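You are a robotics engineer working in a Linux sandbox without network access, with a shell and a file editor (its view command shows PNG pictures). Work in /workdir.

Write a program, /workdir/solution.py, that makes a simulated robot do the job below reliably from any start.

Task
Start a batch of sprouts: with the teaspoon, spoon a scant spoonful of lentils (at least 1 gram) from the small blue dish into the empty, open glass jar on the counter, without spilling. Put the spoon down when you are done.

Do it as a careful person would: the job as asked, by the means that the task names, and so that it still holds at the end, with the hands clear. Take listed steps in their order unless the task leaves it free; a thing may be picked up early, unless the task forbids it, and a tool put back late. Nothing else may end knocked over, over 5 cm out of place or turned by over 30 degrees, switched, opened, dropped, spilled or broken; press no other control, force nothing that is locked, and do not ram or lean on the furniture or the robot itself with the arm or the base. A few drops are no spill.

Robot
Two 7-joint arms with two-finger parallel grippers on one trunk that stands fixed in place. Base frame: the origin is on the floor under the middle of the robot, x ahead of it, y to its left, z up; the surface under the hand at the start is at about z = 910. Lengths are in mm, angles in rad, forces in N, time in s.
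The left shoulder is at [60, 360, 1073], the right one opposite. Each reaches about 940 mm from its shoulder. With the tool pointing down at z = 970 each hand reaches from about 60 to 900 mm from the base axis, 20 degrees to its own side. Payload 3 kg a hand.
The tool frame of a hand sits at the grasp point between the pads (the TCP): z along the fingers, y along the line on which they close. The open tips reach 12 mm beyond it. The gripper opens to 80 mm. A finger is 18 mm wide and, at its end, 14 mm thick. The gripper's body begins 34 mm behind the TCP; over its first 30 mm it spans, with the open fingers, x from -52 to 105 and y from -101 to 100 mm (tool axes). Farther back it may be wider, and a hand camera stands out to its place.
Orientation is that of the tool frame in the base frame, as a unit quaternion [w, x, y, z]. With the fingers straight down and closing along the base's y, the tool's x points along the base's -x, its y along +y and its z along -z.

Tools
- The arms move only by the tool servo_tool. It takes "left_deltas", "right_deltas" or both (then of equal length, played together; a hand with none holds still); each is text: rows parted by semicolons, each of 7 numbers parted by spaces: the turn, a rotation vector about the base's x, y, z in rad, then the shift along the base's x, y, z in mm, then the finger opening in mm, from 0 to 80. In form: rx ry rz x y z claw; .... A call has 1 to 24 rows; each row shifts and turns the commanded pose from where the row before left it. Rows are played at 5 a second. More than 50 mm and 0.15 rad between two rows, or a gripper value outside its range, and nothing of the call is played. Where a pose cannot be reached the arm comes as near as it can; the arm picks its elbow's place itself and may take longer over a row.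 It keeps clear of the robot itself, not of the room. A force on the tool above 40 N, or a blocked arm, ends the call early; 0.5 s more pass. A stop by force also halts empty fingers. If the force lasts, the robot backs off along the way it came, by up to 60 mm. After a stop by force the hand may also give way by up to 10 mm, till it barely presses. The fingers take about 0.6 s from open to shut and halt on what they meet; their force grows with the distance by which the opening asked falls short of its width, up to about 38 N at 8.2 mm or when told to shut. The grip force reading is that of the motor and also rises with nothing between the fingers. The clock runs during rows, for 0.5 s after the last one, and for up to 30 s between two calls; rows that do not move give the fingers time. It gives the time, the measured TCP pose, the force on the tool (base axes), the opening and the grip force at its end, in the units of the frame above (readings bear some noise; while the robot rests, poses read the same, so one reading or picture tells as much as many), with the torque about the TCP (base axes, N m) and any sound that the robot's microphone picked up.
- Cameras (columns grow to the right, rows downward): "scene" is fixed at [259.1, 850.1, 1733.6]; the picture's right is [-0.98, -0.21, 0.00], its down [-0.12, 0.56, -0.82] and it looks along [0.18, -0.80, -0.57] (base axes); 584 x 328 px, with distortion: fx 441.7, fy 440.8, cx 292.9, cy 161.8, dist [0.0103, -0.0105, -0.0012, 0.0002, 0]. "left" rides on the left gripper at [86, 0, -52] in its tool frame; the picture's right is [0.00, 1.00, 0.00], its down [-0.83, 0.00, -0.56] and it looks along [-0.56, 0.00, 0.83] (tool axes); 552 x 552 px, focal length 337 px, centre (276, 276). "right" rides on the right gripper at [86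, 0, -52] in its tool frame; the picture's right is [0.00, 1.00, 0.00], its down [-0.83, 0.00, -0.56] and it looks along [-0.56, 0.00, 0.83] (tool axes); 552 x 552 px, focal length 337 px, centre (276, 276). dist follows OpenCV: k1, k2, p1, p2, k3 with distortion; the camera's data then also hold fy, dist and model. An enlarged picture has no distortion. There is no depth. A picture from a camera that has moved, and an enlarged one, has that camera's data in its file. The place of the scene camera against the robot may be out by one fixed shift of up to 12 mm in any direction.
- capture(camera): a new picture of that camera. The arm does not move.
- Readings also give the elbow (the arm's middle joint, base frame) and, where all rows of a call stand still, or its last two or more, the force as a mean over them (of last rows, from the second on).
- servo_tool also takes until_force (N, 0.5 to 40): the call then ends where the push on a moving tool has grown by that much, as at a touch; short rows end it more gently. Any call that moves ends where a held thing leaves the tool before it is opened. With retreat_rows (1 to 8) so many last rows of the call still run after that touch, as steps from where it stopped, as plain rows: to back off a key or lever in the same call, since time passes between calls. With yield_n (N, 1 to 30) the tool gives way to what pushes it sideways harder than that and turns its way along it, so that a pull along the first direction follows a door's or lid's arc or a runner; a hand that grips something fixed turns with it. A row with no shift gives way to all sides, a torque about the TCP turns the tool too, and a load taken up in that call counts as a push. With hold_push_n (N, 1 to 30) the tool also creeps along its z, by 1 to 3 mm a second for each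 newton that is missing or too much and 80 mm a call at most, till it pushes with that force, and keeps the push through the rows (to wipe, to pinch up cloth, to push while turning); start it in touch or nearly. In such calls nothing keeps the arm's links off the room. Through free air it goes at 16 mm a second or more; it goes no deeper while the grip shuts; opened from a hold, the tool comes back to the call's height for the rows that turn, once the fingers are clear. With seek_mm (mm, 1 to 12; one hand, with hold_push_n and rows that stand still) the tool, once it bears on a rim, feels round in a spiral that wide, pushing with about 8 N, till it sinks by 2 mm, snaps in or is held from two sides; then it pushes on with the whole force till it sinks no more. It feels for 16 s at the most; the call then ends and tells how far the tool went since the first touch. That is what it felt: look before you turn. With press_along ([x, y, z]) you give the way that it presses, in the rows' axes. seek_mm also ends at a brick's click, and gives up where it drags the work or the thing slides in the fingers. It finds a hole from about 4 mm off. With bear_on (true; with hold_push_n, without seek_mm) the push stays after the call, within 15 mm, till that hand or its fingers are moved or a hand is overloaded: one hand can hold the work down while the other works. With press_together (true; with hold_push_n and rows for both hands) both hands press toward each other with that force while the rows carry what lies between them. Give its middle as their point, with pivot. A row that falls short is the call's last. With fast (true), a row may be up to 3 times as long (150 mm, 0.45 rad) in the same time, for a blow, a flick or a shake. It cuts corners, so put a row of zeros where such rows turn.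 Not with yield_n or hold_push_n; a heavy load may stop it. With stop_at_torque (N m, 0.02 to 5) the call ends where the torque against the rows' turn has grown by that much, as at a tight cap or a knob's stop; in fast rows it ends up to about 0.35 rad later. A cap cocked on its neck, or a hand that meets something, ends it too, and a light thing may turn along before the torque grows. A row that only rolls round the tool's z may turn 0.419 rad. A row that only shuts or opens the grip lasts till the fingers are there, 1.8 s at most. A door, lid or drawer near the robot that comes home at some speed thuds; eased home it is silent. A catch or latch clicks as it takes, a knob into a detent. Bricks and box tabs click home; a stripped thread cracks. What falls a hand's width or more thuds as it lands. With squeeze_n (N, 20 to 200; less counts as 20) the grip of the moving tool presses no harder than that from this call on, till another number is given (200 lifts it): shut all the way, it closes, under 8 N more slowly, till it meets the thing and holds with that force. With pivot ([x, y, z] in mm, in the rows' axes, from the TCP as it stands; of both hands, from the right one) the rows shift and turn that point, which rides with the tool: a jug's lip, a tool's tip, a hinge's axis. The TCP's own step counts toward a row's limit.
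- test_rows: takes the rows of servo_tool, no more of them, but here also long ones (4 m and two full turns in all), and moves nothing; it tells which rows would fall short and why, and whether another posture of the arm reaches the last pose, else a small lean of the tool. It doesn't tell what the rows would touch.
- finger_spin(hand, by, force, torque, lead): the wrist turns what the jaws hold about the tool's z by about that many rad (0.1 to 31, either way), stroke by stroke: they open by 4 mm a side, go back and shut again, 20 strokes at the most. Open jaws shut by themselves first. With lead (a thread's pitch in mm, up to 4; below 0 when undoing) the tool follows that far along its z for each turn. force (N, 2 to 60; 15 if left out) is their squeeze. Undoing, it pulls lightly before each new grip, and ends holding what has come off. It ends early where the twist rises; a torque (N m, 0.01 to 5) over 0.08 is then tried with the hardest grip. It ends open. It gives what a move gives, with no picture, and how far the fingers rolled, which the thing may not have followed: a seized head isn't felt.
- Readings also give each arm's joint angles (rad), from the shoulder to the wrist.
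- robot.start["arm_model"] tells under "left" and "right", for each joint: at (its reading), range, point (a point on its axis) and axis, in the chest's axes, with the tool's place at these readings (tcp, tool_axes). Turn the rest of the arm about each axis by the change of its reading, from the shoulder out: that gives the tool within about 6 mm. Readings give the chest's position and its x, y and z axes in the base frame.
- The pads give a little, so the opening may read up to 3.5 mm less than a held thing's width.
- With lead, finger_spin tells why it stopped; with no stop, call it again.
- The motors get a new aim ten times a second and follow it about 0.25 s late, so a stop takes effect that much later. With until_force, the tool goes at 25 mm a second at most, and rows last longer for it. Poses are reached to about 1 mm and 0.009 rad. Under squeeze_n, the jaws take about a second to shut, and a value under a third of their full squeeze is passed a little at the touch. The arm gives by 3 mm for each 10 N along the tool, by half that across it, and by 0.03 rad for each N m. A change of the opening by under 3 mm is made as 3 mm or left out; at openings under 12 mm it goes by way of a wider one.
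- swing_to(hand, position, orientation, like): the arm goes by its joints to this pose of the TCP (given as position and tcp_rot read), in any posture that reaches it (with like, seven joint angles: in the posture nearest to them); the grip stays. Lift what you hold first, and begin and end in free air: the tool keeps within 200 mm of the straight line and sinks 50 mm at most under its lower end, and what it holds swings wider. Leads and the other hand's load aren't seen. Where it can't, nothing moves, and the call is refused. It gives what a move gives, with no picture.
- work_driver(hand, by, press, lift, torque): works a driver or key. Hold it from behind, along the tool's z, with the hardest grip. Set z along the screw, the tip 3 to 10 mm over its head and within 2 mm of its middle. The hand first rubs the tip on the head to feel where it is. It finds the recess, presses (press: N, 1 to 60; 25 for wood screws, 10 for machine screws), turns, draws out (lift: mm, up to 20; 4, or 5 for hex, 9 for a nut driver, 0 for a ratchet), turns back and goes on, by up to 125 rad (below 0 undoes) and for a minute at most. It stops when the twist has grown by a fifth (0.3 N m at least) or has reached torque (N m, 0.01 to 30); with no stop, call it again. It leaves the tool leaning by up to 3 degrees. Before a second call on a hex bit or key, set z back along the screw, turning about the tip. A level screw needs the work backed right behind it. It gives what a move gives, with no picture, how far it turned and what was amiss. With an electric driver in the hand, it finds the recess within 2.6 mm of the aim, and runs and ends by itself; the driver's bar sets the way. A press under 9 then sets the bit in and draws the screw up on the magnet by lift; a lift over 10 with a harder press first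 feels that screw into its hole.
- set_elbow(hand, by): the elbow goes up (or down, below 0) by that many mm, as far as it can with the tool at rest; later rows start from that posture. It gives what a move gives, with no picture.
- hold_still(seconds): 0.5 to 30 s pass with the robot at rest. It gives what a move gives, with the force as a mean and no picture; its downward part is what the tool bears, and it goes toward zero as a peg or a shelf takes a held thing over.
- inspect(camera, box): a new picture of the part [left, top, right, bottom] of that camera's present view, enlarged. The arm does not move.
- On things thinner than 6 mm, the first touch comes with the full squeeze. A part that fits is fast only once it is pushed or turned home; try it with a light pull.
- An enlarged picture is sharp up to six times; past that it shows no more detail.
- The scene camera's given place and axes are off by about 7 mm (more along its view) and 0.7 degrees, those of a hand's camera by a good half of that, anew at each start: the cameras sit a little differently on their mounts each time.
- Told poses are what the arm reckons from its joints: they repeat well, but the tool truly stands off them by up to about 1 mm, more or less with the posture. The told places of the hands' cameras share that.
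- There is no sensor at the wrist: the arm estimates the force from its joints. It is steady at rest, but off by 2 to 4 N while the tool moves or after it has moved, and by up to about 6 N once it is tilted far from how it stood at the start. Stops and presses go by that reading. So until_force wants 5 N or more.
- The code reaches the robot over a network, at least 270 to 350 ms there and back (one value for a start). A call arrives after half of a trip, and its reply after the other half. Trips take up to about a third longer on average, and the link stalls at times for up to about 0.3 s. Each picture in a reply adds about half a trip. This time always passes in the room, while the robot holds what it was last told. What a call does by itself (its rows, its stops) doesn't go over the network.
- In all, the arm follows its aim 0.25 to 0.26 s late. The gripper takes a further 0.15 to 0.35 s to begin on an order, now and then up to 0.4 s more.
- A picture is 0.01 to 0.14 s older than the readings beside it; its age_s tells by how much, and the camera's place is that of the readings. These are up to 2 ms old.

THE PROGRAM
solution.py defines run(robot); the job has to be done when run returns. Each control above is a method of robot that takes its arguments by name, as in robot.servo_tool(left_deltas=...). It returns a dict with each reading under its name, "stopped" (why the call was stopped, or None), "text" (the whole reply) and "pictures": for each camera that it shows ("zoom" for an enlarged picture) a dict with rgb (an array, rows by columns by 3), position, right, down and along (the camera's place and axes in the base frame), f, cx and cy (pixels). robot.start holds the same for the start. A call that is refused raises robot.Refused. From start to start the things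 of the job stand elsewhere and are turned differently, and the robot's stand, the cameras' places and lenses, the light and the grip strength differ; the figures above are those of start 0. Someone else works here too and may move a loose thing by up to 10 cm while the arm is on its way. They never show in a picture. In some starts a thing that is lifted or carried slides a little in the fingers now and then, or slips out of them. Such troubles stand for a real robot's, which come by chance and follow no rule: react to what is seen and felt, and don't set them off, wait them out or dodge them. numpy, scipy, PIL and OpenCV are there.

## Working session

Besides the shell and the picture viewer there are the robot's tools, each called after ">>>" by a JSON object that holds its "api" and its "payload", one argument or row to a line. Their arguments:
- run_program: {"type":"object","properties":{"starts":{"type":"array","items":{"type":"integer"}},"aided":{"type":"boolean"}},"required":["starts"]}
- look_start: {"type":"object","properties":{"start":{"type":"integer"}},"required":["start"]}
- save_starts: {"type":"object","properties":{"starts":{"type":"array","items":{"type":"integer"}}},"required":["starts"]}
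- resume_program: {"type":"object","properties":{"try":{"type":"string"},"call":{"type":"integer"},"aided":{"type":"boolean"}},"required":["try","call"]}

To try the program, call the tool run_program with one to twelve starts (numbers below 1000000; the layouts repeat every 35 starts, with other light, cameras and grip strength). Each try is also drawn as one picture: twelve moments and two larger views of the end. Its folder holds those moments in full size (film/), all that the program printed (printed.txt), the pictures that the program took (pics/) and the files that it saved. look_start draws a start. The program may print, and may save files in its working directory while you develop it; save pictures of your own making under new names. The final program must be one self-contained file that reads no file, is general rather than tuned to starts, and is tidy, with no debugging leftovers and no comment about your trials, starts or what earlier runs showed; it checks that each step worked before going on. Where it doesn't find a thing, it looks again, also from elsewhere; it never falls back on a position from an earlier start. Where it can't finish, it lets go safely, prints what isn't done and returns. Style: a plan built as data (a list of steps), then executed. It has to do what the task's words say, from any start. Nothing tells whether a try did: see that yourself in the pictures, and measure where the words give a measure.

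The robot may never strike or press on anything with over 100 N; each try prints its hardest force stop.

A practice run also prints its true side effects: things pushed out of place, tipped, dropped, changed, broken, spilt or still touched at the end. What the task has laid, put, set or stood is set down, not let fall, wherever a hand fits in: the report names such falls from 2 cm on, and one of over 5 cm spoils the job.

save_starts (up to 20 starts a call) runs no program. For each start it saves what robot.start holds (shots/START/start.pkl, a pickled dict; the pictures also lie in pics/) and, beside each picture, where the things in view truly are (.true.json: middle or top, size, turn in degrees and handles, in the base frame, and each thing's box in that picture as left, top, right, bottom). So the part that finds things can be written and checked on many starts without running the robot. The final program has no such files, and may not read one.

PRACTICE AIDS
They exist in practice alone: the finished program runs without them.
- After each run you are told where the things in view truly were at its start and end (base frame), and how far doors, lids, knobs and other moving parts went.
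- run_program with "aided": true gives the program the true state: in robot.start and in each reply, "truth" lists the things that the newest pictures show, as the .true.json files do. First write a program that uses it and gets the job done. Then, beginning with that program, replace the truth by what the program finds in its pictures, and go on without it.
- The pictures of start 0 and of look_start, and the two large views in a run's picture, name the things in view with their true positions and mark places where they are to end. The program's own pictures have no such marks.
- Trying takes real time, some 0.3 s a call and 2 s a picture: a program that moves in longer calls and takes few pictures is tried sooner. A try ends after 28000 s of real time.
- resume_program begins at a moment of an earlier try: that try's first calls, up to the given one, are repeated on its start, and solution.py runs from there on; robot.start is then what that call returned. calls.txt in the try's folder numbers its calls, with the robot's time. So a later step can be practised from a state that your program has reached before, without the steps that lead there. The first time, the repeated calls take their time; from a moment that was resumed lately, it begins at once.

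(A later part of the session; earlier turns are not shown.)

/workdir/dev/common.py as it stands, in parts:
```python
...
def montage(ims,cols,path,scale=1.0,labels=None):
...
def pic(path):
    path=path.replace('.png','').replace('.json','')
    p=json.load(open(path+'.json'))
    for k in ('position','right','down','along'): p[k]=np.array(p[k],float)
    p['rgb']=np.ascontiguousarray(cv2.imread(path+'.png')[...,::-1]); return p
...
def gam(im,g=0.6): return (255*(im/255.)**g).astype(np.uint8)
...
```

>>> {"api": "run_program", "payload": {
  "starts": [124,125,126,127,128,129,130,131,132,133,134]
}}

```text
start 124: the program ran to its end; ended at 211 s after 65 calls; force stops 0; side effects: none; picture: runs/027_start124/film.png
truly, at the start (base frame, mm): teaspoon middle [577.0, -123.0, 917.0], turned 18.0 degrees; lentil dish middle [621.0, 50.0, 933.0], turned -159.0 degrees; mason jar middle [520.0, 199.0, 996.0], turned -80.0 degrees; radish seed dish middle [730.0, -140.0, 933.0], turned -90.0 degrees; kitchen scale middle [700.0, -310.0, 919.0], turned -86.0 degrees; kitchen scale tare button middle [618.0, -371.0, 929.0], slid to -0.0 (shut 0.0, open 2.0); rag middle [718.0, 432.0, 915.0], its own corners [[575.0, 509.0, 911.0], [674.0, 295.0, 911.0], [825.0, 339.0, 924.0], [636.0, 481.0, 914.0]], 61% lying open; radish seed pouch middle [820.0, 314.0, 973.0]; measuring cup middle [880.0, -35.0, 936.0], turned 10.0 degrees
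truly, at the end (base frame, mm): teaspoon middle [500.0, -98.0, 917.0], turned 15.0 degrees; lentil dish middle [621.0, 50.0, 933.0], turned -159.0 degrees; mason jar middle [520.0, 199.0, 996.0], turned -80.0 degrees
truly, parts that move: kitchen scale tare button slides from 0 (shut) to 2 (open) mm: -0 at the start, -0 to -0 on the way, -0 at the end; dial turns from 0 (shut) to 355 (open) degrees: 0 at the start, 0 to 0 on the way, 0 at the end
Setback at 'see that it lies bowl up': the spoon does not lie where it was
About 2.0 g of lentils are in the jar.

start 125: the program ran to its end; ended at 274 s after 84 calls; force stops 0; side effects: none; picture: runs/027_start125/film.png
truly, at the start (base frame, mm): teaspoon middle [621.0, -174.0, 917.0], turned 171.0 degrees; lentil dish middle [610.0, -16.0, 933.0], turned -173.0 degrees; mason jar middle [579.0, 170.0, 996.0], turned -98.0 degrees; kitchen scale tare button middle [668.0, -421.0, 929.0], slid to -0.0 (shut 0.0, open 2.0); kitchen scale middle [750.0, -360.0, 919.0], turned -86.0 degrees; radish seed dish middle [780.0, -190.0, 933.0], turned -90.0 degrees; rag middle [768.0, 382.0, 915.0], its own corners [[625.0, 459.0, 911.0], [724.0, 245.0, 911.0], [875.0, 289.0, 924.0], [686.0, 431.0, 914.0]], 61% lying open; radish seed pouch middle [870.0, 264.0, 973.0]
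truly, at the end (base frame, mm): teaspoon middle [614.0, -144.0, 917.0], turned 19.0 degrees; lentil dish middle [610.0, -16.0, 933.0], turned -173.0 degrees; mason jar middle [579.0, 170.0, 996.0], turned -99.0 degrees
truly, parts that move: kitchen scale tare button slides from 0 (shut) to 2 (open) mm: -0 at the start, -0 to -0 on the way, -0 at the end; dial turns from 0 (shut) to 355 (open) degrees: 0 at the start, 0 to 0 on the way, 0 at the end
Setback at 'lay the spoon within easy reach': the spoon does not lie where it was
About 2.0 g of lentils are in the jar.

start 126: the program ran to its end; ended at 294 s after 86 calls; force stops 0; side effects: none; picture: runs/027_start126/film.png
truly, at the start (base frame, mm): teaspoon middle [628.0, -103.0, 917.0], turned -3.0 degrees; lentil dish middle [637.0, -6.0, 933.0], turned 90.0 degrees; mason jar middle [674.0, 186.0, 996.0], turned 77.0 degrees; kitchen scale tare button middle [668.0, -371.0, 929.0], slid to -0.0 (shut 0.0, open 2.0); kitchen scale middle [750.0, -310.0, 919.0], turned -86.0 degrees
truly, at the end (base frame, mm): teaspoon middle [626.0, -158.0, 917.0], turned 6.0 degrees; lentil dish middle [637.0, -6.0, 933.0], turned 90.0 degrees; mason jar middle [674.0, 186.0, 996.0], turned 77.0 degrees
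truly, parts that move: kitchen scale tare button slides from 0 (shut) to 2 (open) mm: -0 at the start, -0 to -0 on the way, -0 at the end; dial turns from 0 (shut) to 355 (open) degrees: 0 at the start, 0 to 0 on the way, 0 at the end
Setback at 'lay the spoon within easy reach': the spoon does not lie where it was
Setback at 'lay the spoon within easy reach': the spoon slipped out of the fingers
About 2.0 g of lentils are in the jar.

start 127: the program ran to its end; ended at 204 s after 64 calls; force stops 0; side effects: none; picture: runs/027_start127/film.png
truly, at the start (base frame, mm): teaspoon middle [530.0, -90.0, 917.0], turned 0.0 degrees; lentil dish middle [619.0, 5.0, 933.0], turned 46.0 degrees; mason jar middle [541.0, 196.0, 996.0], turned -43.0 degrees; kitchen scale tare button middle [618.0, -371.0, 929.0], slid to -0.0 (shut 0.0, open 2.0); kitchen scale middle [700.0, -310.0, 919.0], turned -86.0 degrees; radish seed dish middle [730.0, -140.0, 933.0], turned -90.0 degrees; radish seed pouch middle [820.0, 314.0, 973.0]; dial middle [875.0, -400.0, 958.0], turned to 0.0 degrees (shut 0.0, open 355.0); rag middle [718.0, 432.0, 915.0], its own corners [[575.0, 509.0, 911.0], [674.0, 295.0, 911.0], [825.0, 339.0, 924.0], [636.0, 481.0, 914.0]], 61% lying open; kitchen timer middle [875.0, -400.0, 927.0], turned -105.0 degrees
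truly, at the end (base frame, mm): teaspoon middle [471.0, -58.0, 917.0], turned -4.0 degrees; lentil dish middle [619.0, 5.0, 933.0], turned 46.0 degrees; mason jar middle [541.0, 196.0, 996.0], turned -43.0 degrees
truly, parts that move: kitchen scale tare button slides from 0 (shut) to 2 (open) mm: -0 at the start, -0 to -0 on the way, -0 at the end; dial turns from 0 (shut) to 355 (open) degrees: 0 at the start, 0 to 0 on the way, 0 at the end
Setback at 'see that it lies bowl up': the spoon does not lie where it was
About 1.8 g of lentils are in the jar.

start 128: the program ran to its end; ended at 202 s after 65 calls; force stops 0; side effects: none; picture: runs/027_start128/film.png
truly, at the start (base frame, mm): teaspoon middle [610.0, -161.0, 917.0], turned 70.0 degrees; lentil dish middle [625.0, 37.0, 933.0], turned 80.0 degrees; mason jar middle [606.0, 167.0, 996.0], turned 119.0 degrees; rag middle [768.0, 382.0, 915.0], its own corners [[625.0, 459.0, 911.0], [724.0, 245.0, 911.0], [875.0, 289.0, 924.0], [686.0, 431.0, 914.0]], 61% lying open; radish seed pouch middle [870.0, 264.0, 973.0]
truly, at the end (base frame, mm): teaspoon middle [608.0, -166.0, 917.0], turned 21.0 degrees; lentil dish middle [625.0, 37.0, 933.0], turned 80.0 degrees; mason jar middle [606.0, 167.0, 996.0], turned 119.0 degrees
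truly, parts that move: kitchen scale tare button slides from 0 (shut) to 2 (open) mm: -0 at the start, -0 to -0 on the way, -0 at the end; seed cupboard drawer slides from 0 (shut) to 475 (open) mm: 0 at the start, 0 to 0 on the way, 0 at the end; dial turns from 0 (shut) to 355 (open) degrees: 0 at the start, 0 to 0 on the way, 0 at the end
About 1.5 g of lentils are in the jar.

start 129: the program ran to its end; ended at 158 s after 51 calls; force stops 0; side effects: none; picture: runs/027_start129/film.png
truly, at the start (base frame, mm): teaspoon middle [633.0, -135.0, 917.0], turned 50.0 degrees; lentil dish middle [728.0, 16.0, 933.0], turned -130.0 degrees; mason jar middle [644.0, 155.0, 996.0], turned 94.0 degrees; kitchen scale tare button middle [718.0, -371.0, 929.0], slid to -0.0 (shut 0.0, open 2.0); kitchen scale middle [800.0, -310.0, 919.0], turned -86.0 degrees; radish seed dish middle [830.0, -140.0, 933.0], turned -90.0 degrees
truly, at the end (base frame, mm): teaspoon middle [633.0, -134.0, 917.0], turned 50.0 degrees; lentil dish middle [728.0, 16.0, 933.0], turned -130.0 degrees; mason jar middle [644.0, 155.0, 996.0], turned 94.0 degrees
truly, parts that move: kitchen scale tare button slides from 0 (shut) to 2 (open) mm: -0 at the start, -0 to -0 on the way, -0 at the end; dial turns from 0 (shut) to 355 (open) degrees: 0 at the start, 0 to 0 on the way, 0 at the end
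About 1.9 g of lentils are in the jar.

start 130: the program ran to its end; ended at 255 s after 78 calls; force stops 0; side effects: none; picture: runs/027_start130/film.png
truly, at the start (base frame, mm): teaspoon middle [544.0, -169.0, 917.0], turned 40.0 degrees; lentil dish middle [592.0, -31.0, 933.0], turned -76.0 degrees; mason jar middle [609.0, 123.0, 996.0], turned -155.0 degrees; radish seed dish middle [730.0, -240.0, 933.0], turned -90.0 degrees; kitchen scale middle [700.0, -410.0, 919.0], turned -86.0 degrees; measuring cup middle [880.0, -135.0, 936.0], turned 10.0 degrees; kitchen scale tare button middle [618.0, -471.0, 929.0], slid to -0.0 (shut 0.0, open 2.0); mesh lid middle [750.0, 0.0, 919.0], turned -90.0 degrees; dial middle [875.0, -500.0, 958.0], turned to 0.0 degrees (shut 0.0, open 355.0)
truly, at the end (base frame, mm): teaspoon middle [618.0, -183.0, 917.0], turned 19.0 degrees; lentil dish middle [592.0, -31.0, 933.0], turned -76.0 degrees; mason jar middle [609.0, 123.0, 996.0], turned -155.0 degrees; kitchen scale tare button middle [618.0, -471.0, 929.0], slid to -0.0 (shut 0.0, open 2.0)
truly, parts that move: kitchen scale tare button slides from 0 (shut) to 2 (open) mm: -0 at the start, -0 to -0 on the way, -0 at the end; dial turns from 0 (shut) to 355 (open) degrees: 0 at the start, 0 to 0 on the way, 0 at the end
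Setback at 'see that it lies bowl up': the spoon does not lie where it was
About 1.7 g of lentils are in the jar.

start 131: the program ran to its end; ended at 201 s after 66 calls; force stops 0; side effects: none; picture: runs/027_start131/film.png
truly, at the start (base frame, mm): teaspoon middle [614.0, -70.0, 917.0], turned -14.0 degrees; lentil dish middle [664.0, 50.0, 933.0], turned -161.0 degrees; mason jar middle [572.0, 193.0, 996.0], turned 41.0 degrees
truly, at the end (base frame, mm): teaspoon middle [612.0, -73.0, 917.0], turned 21.0 degrees; lentil dish middle [664.0, 50.0, 933.0], turned -161.0 degrees; mason jar middle [572.0, 193.0, 996.0], turned 41.0 degrees
truly, parts that move: kitchen scale tare button slides from 0 (shut) to 2 (open) mm: -0 at the start, -0 to -0 on the way, -0 at the end
About 1.9 g of lentils are in the jar.

start 132: the program ran to its end; ended at 335 s after 100 calls; force stops 0; side effects: none; picture: runs/027_start132/film.png
truly, at the start (base frame, mm): teaspoon middle [588.0, -169.0, 917.0], turned -11.0 degrees; lentil dish middle [567.0, -41.0, 933.0], turned -146.0 degrees; mason jar middle [634.0, 117.0, 996.0], turned 64.0 degrees; kitchen scale tare button middle [668.0, -421.0, 929.0], slid to -0.0 (shut 0.0, open 2.0); radish seed pouch middle [870.0, 264.0, 973.0]
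truly, at the end (base frame, mm): teaspoon middle [630.0, -201.0, 917.0], turned 20.0 degrees; lentil dish middle [567.0, -41.0, 933.0], turned -145.0 degrees; mason jar middle [634.0, 117.0, 996.0], turned 64.0 degrees
truly, parts that move: kitchen scale tare button slides from 0 (shut) to 2 (open) mm: -0 at the start, -0 to -0 on the way, -0 at the end
Setback at 'lay the spoon within easy reach': the spoon slipped out of the fingers
Setback at 'lay the spoon within easy reach': the spoon does not lie where it was
About 2.1 g of lentils are in the jar.

start 133: the program ran to its end; ended at 189 s after 63 calls; force stops 0; side effects: none; picture: runs/027_start133/film.png
truly, at the start (base frame, mm): teaspoon middle [535.0, -200.0, 917.0], turned -29.0 degrees; lentil dish middle [531.0, -71.0, 933.0], turned 143.0 degrees; mason jar middle [523.0, 93.0, 996.0], turned 58.0 degrees; radish seed dish middle [730.0, -240.0, 933.0], turned -90.0 degrees; kitchen scale tare button middle [618.0, -471.0, 929.0], slid to -0.0 (shut 0.0, open 2.0); kitchen scale middle [700.0, -410.0, 919.0], turned -86.0 degrees; mesh lid middle [750.0, 0.0, 919.0], turned -90.0 degrees
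truly, at the end (base frame, mm): teaspoon middle [529.0, -202.0, 917.0], turned 20.0 degrees; lentil dish middle [531.0, -71.0, 933.0], turned 143.0 degrees; mason jar middle [523.0, 93.0, 996.0], turned 58.0 degrees; kitchen scale tare button middle [618.0, -471.0, 929.0], slid to -0.0 (shut 0.0, open 2.0)
truly, parts that move: kitchen scale tare button slides from 0 (shut) to 2 (open) mm: -0 at the start, -0 to -0 on the way, -0 at the end
About 2.0 g of lentils are in the jar.

start 134: the program ran to its end; ended at 156 s after 50 calls; force stops 0; side effects: none; picture: runs/027_start134/film.png
truly, at the start (base frame, mm): teaspoon middle [538.0, -80.0, 917.0], turned 1.0 degrees; lentil dish middle [563.0, 30.0, 933.0], turned -131.0 degrees; mason jar middle [570.0, 160.0, 996.0], turned -90.0 degrees; radish seed dish middle [730.0, -190.0, 933.0], turned -90.0 degrees; kitchen scale middle [700.0, -360.0, 919.0], turned -86.0 degrees; kitchen scale tare button middle [618.0, -421.0, 929.0], slid to -0.0 (shut 0.0, open 2.0); radish seed pouch middle [820.0, 264.0, 973.0]; rag middle [718.0, 382.0, 915.0], its own corners [[575.0, 459.0, 911.0], [674.0, 245.0, 911.0], [825.0, 289.0, 924.0], [636.0, 431.0, 914.0]], 61% lying open
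truly, at the end (base frame, mm): teaspoon middle [538.0, -80.0, 917.0], turned 2.0 degrees; lentil dish middle [563.0, 30.0, 933.0], turned -131.0 degrees; mason jar middle [570.0, 160.0, 996.0], turned -90.0 degrees; kitchen scale tare button middle [618.0, -421.0, 929.0], slid to -0.0 (shut 0.0, open 2.0)
truly, parts that move: kitchen scale tare button slides from 0 (shut) to 2 (open) mm: -0 at the start, -0 to -0 on the way, -0 at the end
About 2.0 g of lentils are in the jar.
```

```bash
cd /workdir/dev; python3 - <<'E'
from common import *
D=sorted(glob.glob('/workdir/runs/02[67]*'))
montage([gam(cv2.resize(pic(sorted(glob.glob(d+'/pics/*.png'))[-1])['rgb'][76:476,76:476],(260,260),interpolation=cv2.INTER_AREA),0.7) for d in D],6,'/tmp/m1.png',1,[d[-3:] for d in D])
D=D[-12:]
montage([gam(cv2.resize(pic(sorted(glob.glob(d+'/pics/*.png'))[-2])['rgb'],(400,400),interpolation=cv2.INTER_AREA),0.7) for d in D],4,'/tmp/m2.png',1,[d[-3:] for d in D])
E
cd ../runs; echo slips; grep -c "slipped" 02[567]*/printed.txt | grep -v ":0"; echo moved; grep -l "does not lie" 02[567]*/printed.txt | wc -l; grep -h About 02[567]*/printed.txt | sort | uniq -c; grep -h Setback 02[567]*/printed.txt | sort | uniq -c; ls 026_start118/pics/*.png | xargs -n1 basename | tr '\n' ' '; cmp ../solution.py ../dev/v2/solution.py && echo unchanged
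```

```text
slips
025_start100/printed.txt:2
025_start105/printed.txt:1
025_start107/printed.txt:2
026_start118/printed.txt:1
026_start122/printed.txt:1
027_start126/printed.txt:1
027_start132/printed.txt:1
moved
13
      1 About 1.5 g of lentils are in the jar.
      2 About 1.6 g of lentils are in the jar.
      4 About 1.7 g of lentils are in the jar.
      4 About 1.8 g of lentils are in the jar.
      7 About 1.9 g of lentils are in the jar.
      7 About 2.0 g of lentils are in the jar.
      6 About 2.1 g of lentils are in the jar.
      2 About 2.2 g of lentils are in the jar.
      1 About 2.3 g of lentils are in the jar.
      1 About 2.6 g of lentils are in the jar.
      1 Setback at 'free the hands': the spoon slipped out of the fingers
      7 Setback at 'lay the spoon within easy reach': the spoon does not lie where it was
      2 Setback at 'lay the spoon within easy reach': the spoon slipped out of the fingers
      1 Setback at 'scoop lentils from the dish': the spoon slipped out of the fingers
      6 Setback at 'see that it lies bowl up': the spoon does not lie where it was
      1 Setback at 'take the spoon': the spoon does not sit right in the fingers
      5 Setback at 'take the spoon': the spoon slipped out of the fingers
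000_left.png 000_right.png 000_scene.png 004_left.png 006_left.png 009_left.png 010_zoom.png 012_zoom.png 013_zoom.png 017_right.png 020_right.png 033_right.png 040_left.png 043_left.png 050_left.png 056_left.png 058_left.png 061_left.png 062_zoom.png 064_zoom.png 065_zoom.png 068_left.png 070_left.png 077_left.png 080_left.png 082_left.png 087_left.png 090_left.png 094_left.png 096_left.png 100_left.png 108_left.png 111_left.png 112_zoom.png unchanged
```

View /tmp/m1.png

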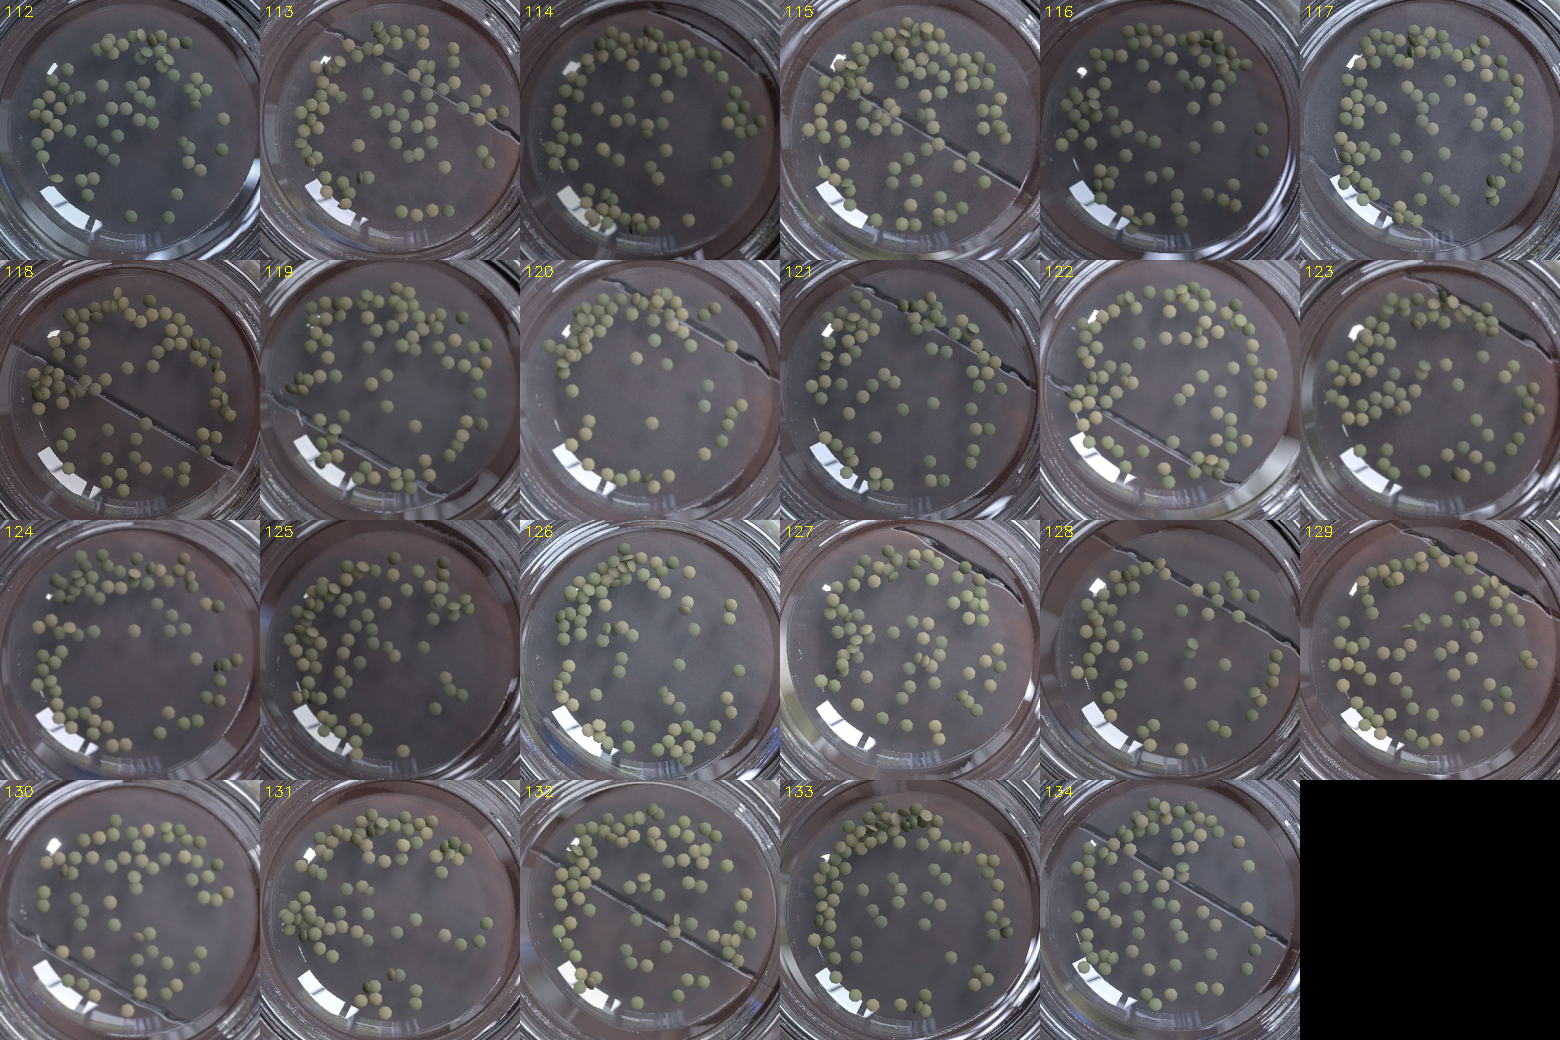

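View /tmp/m2.png

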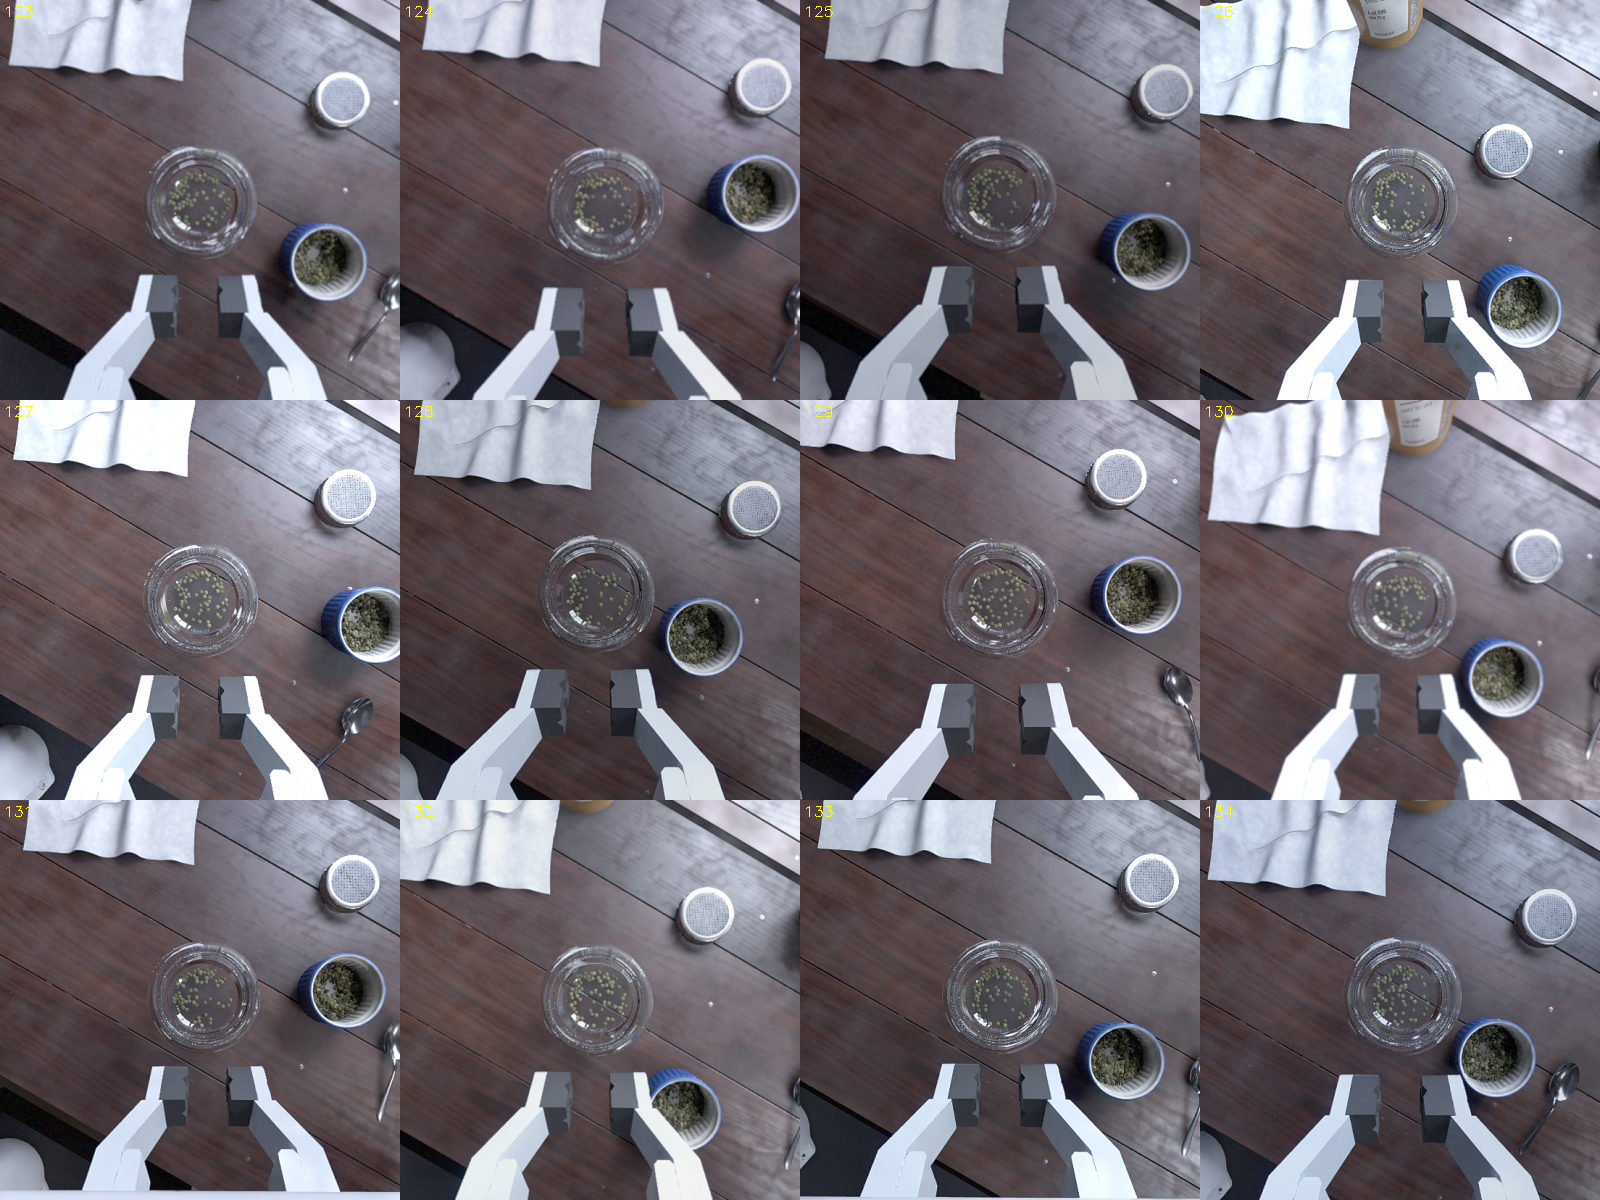

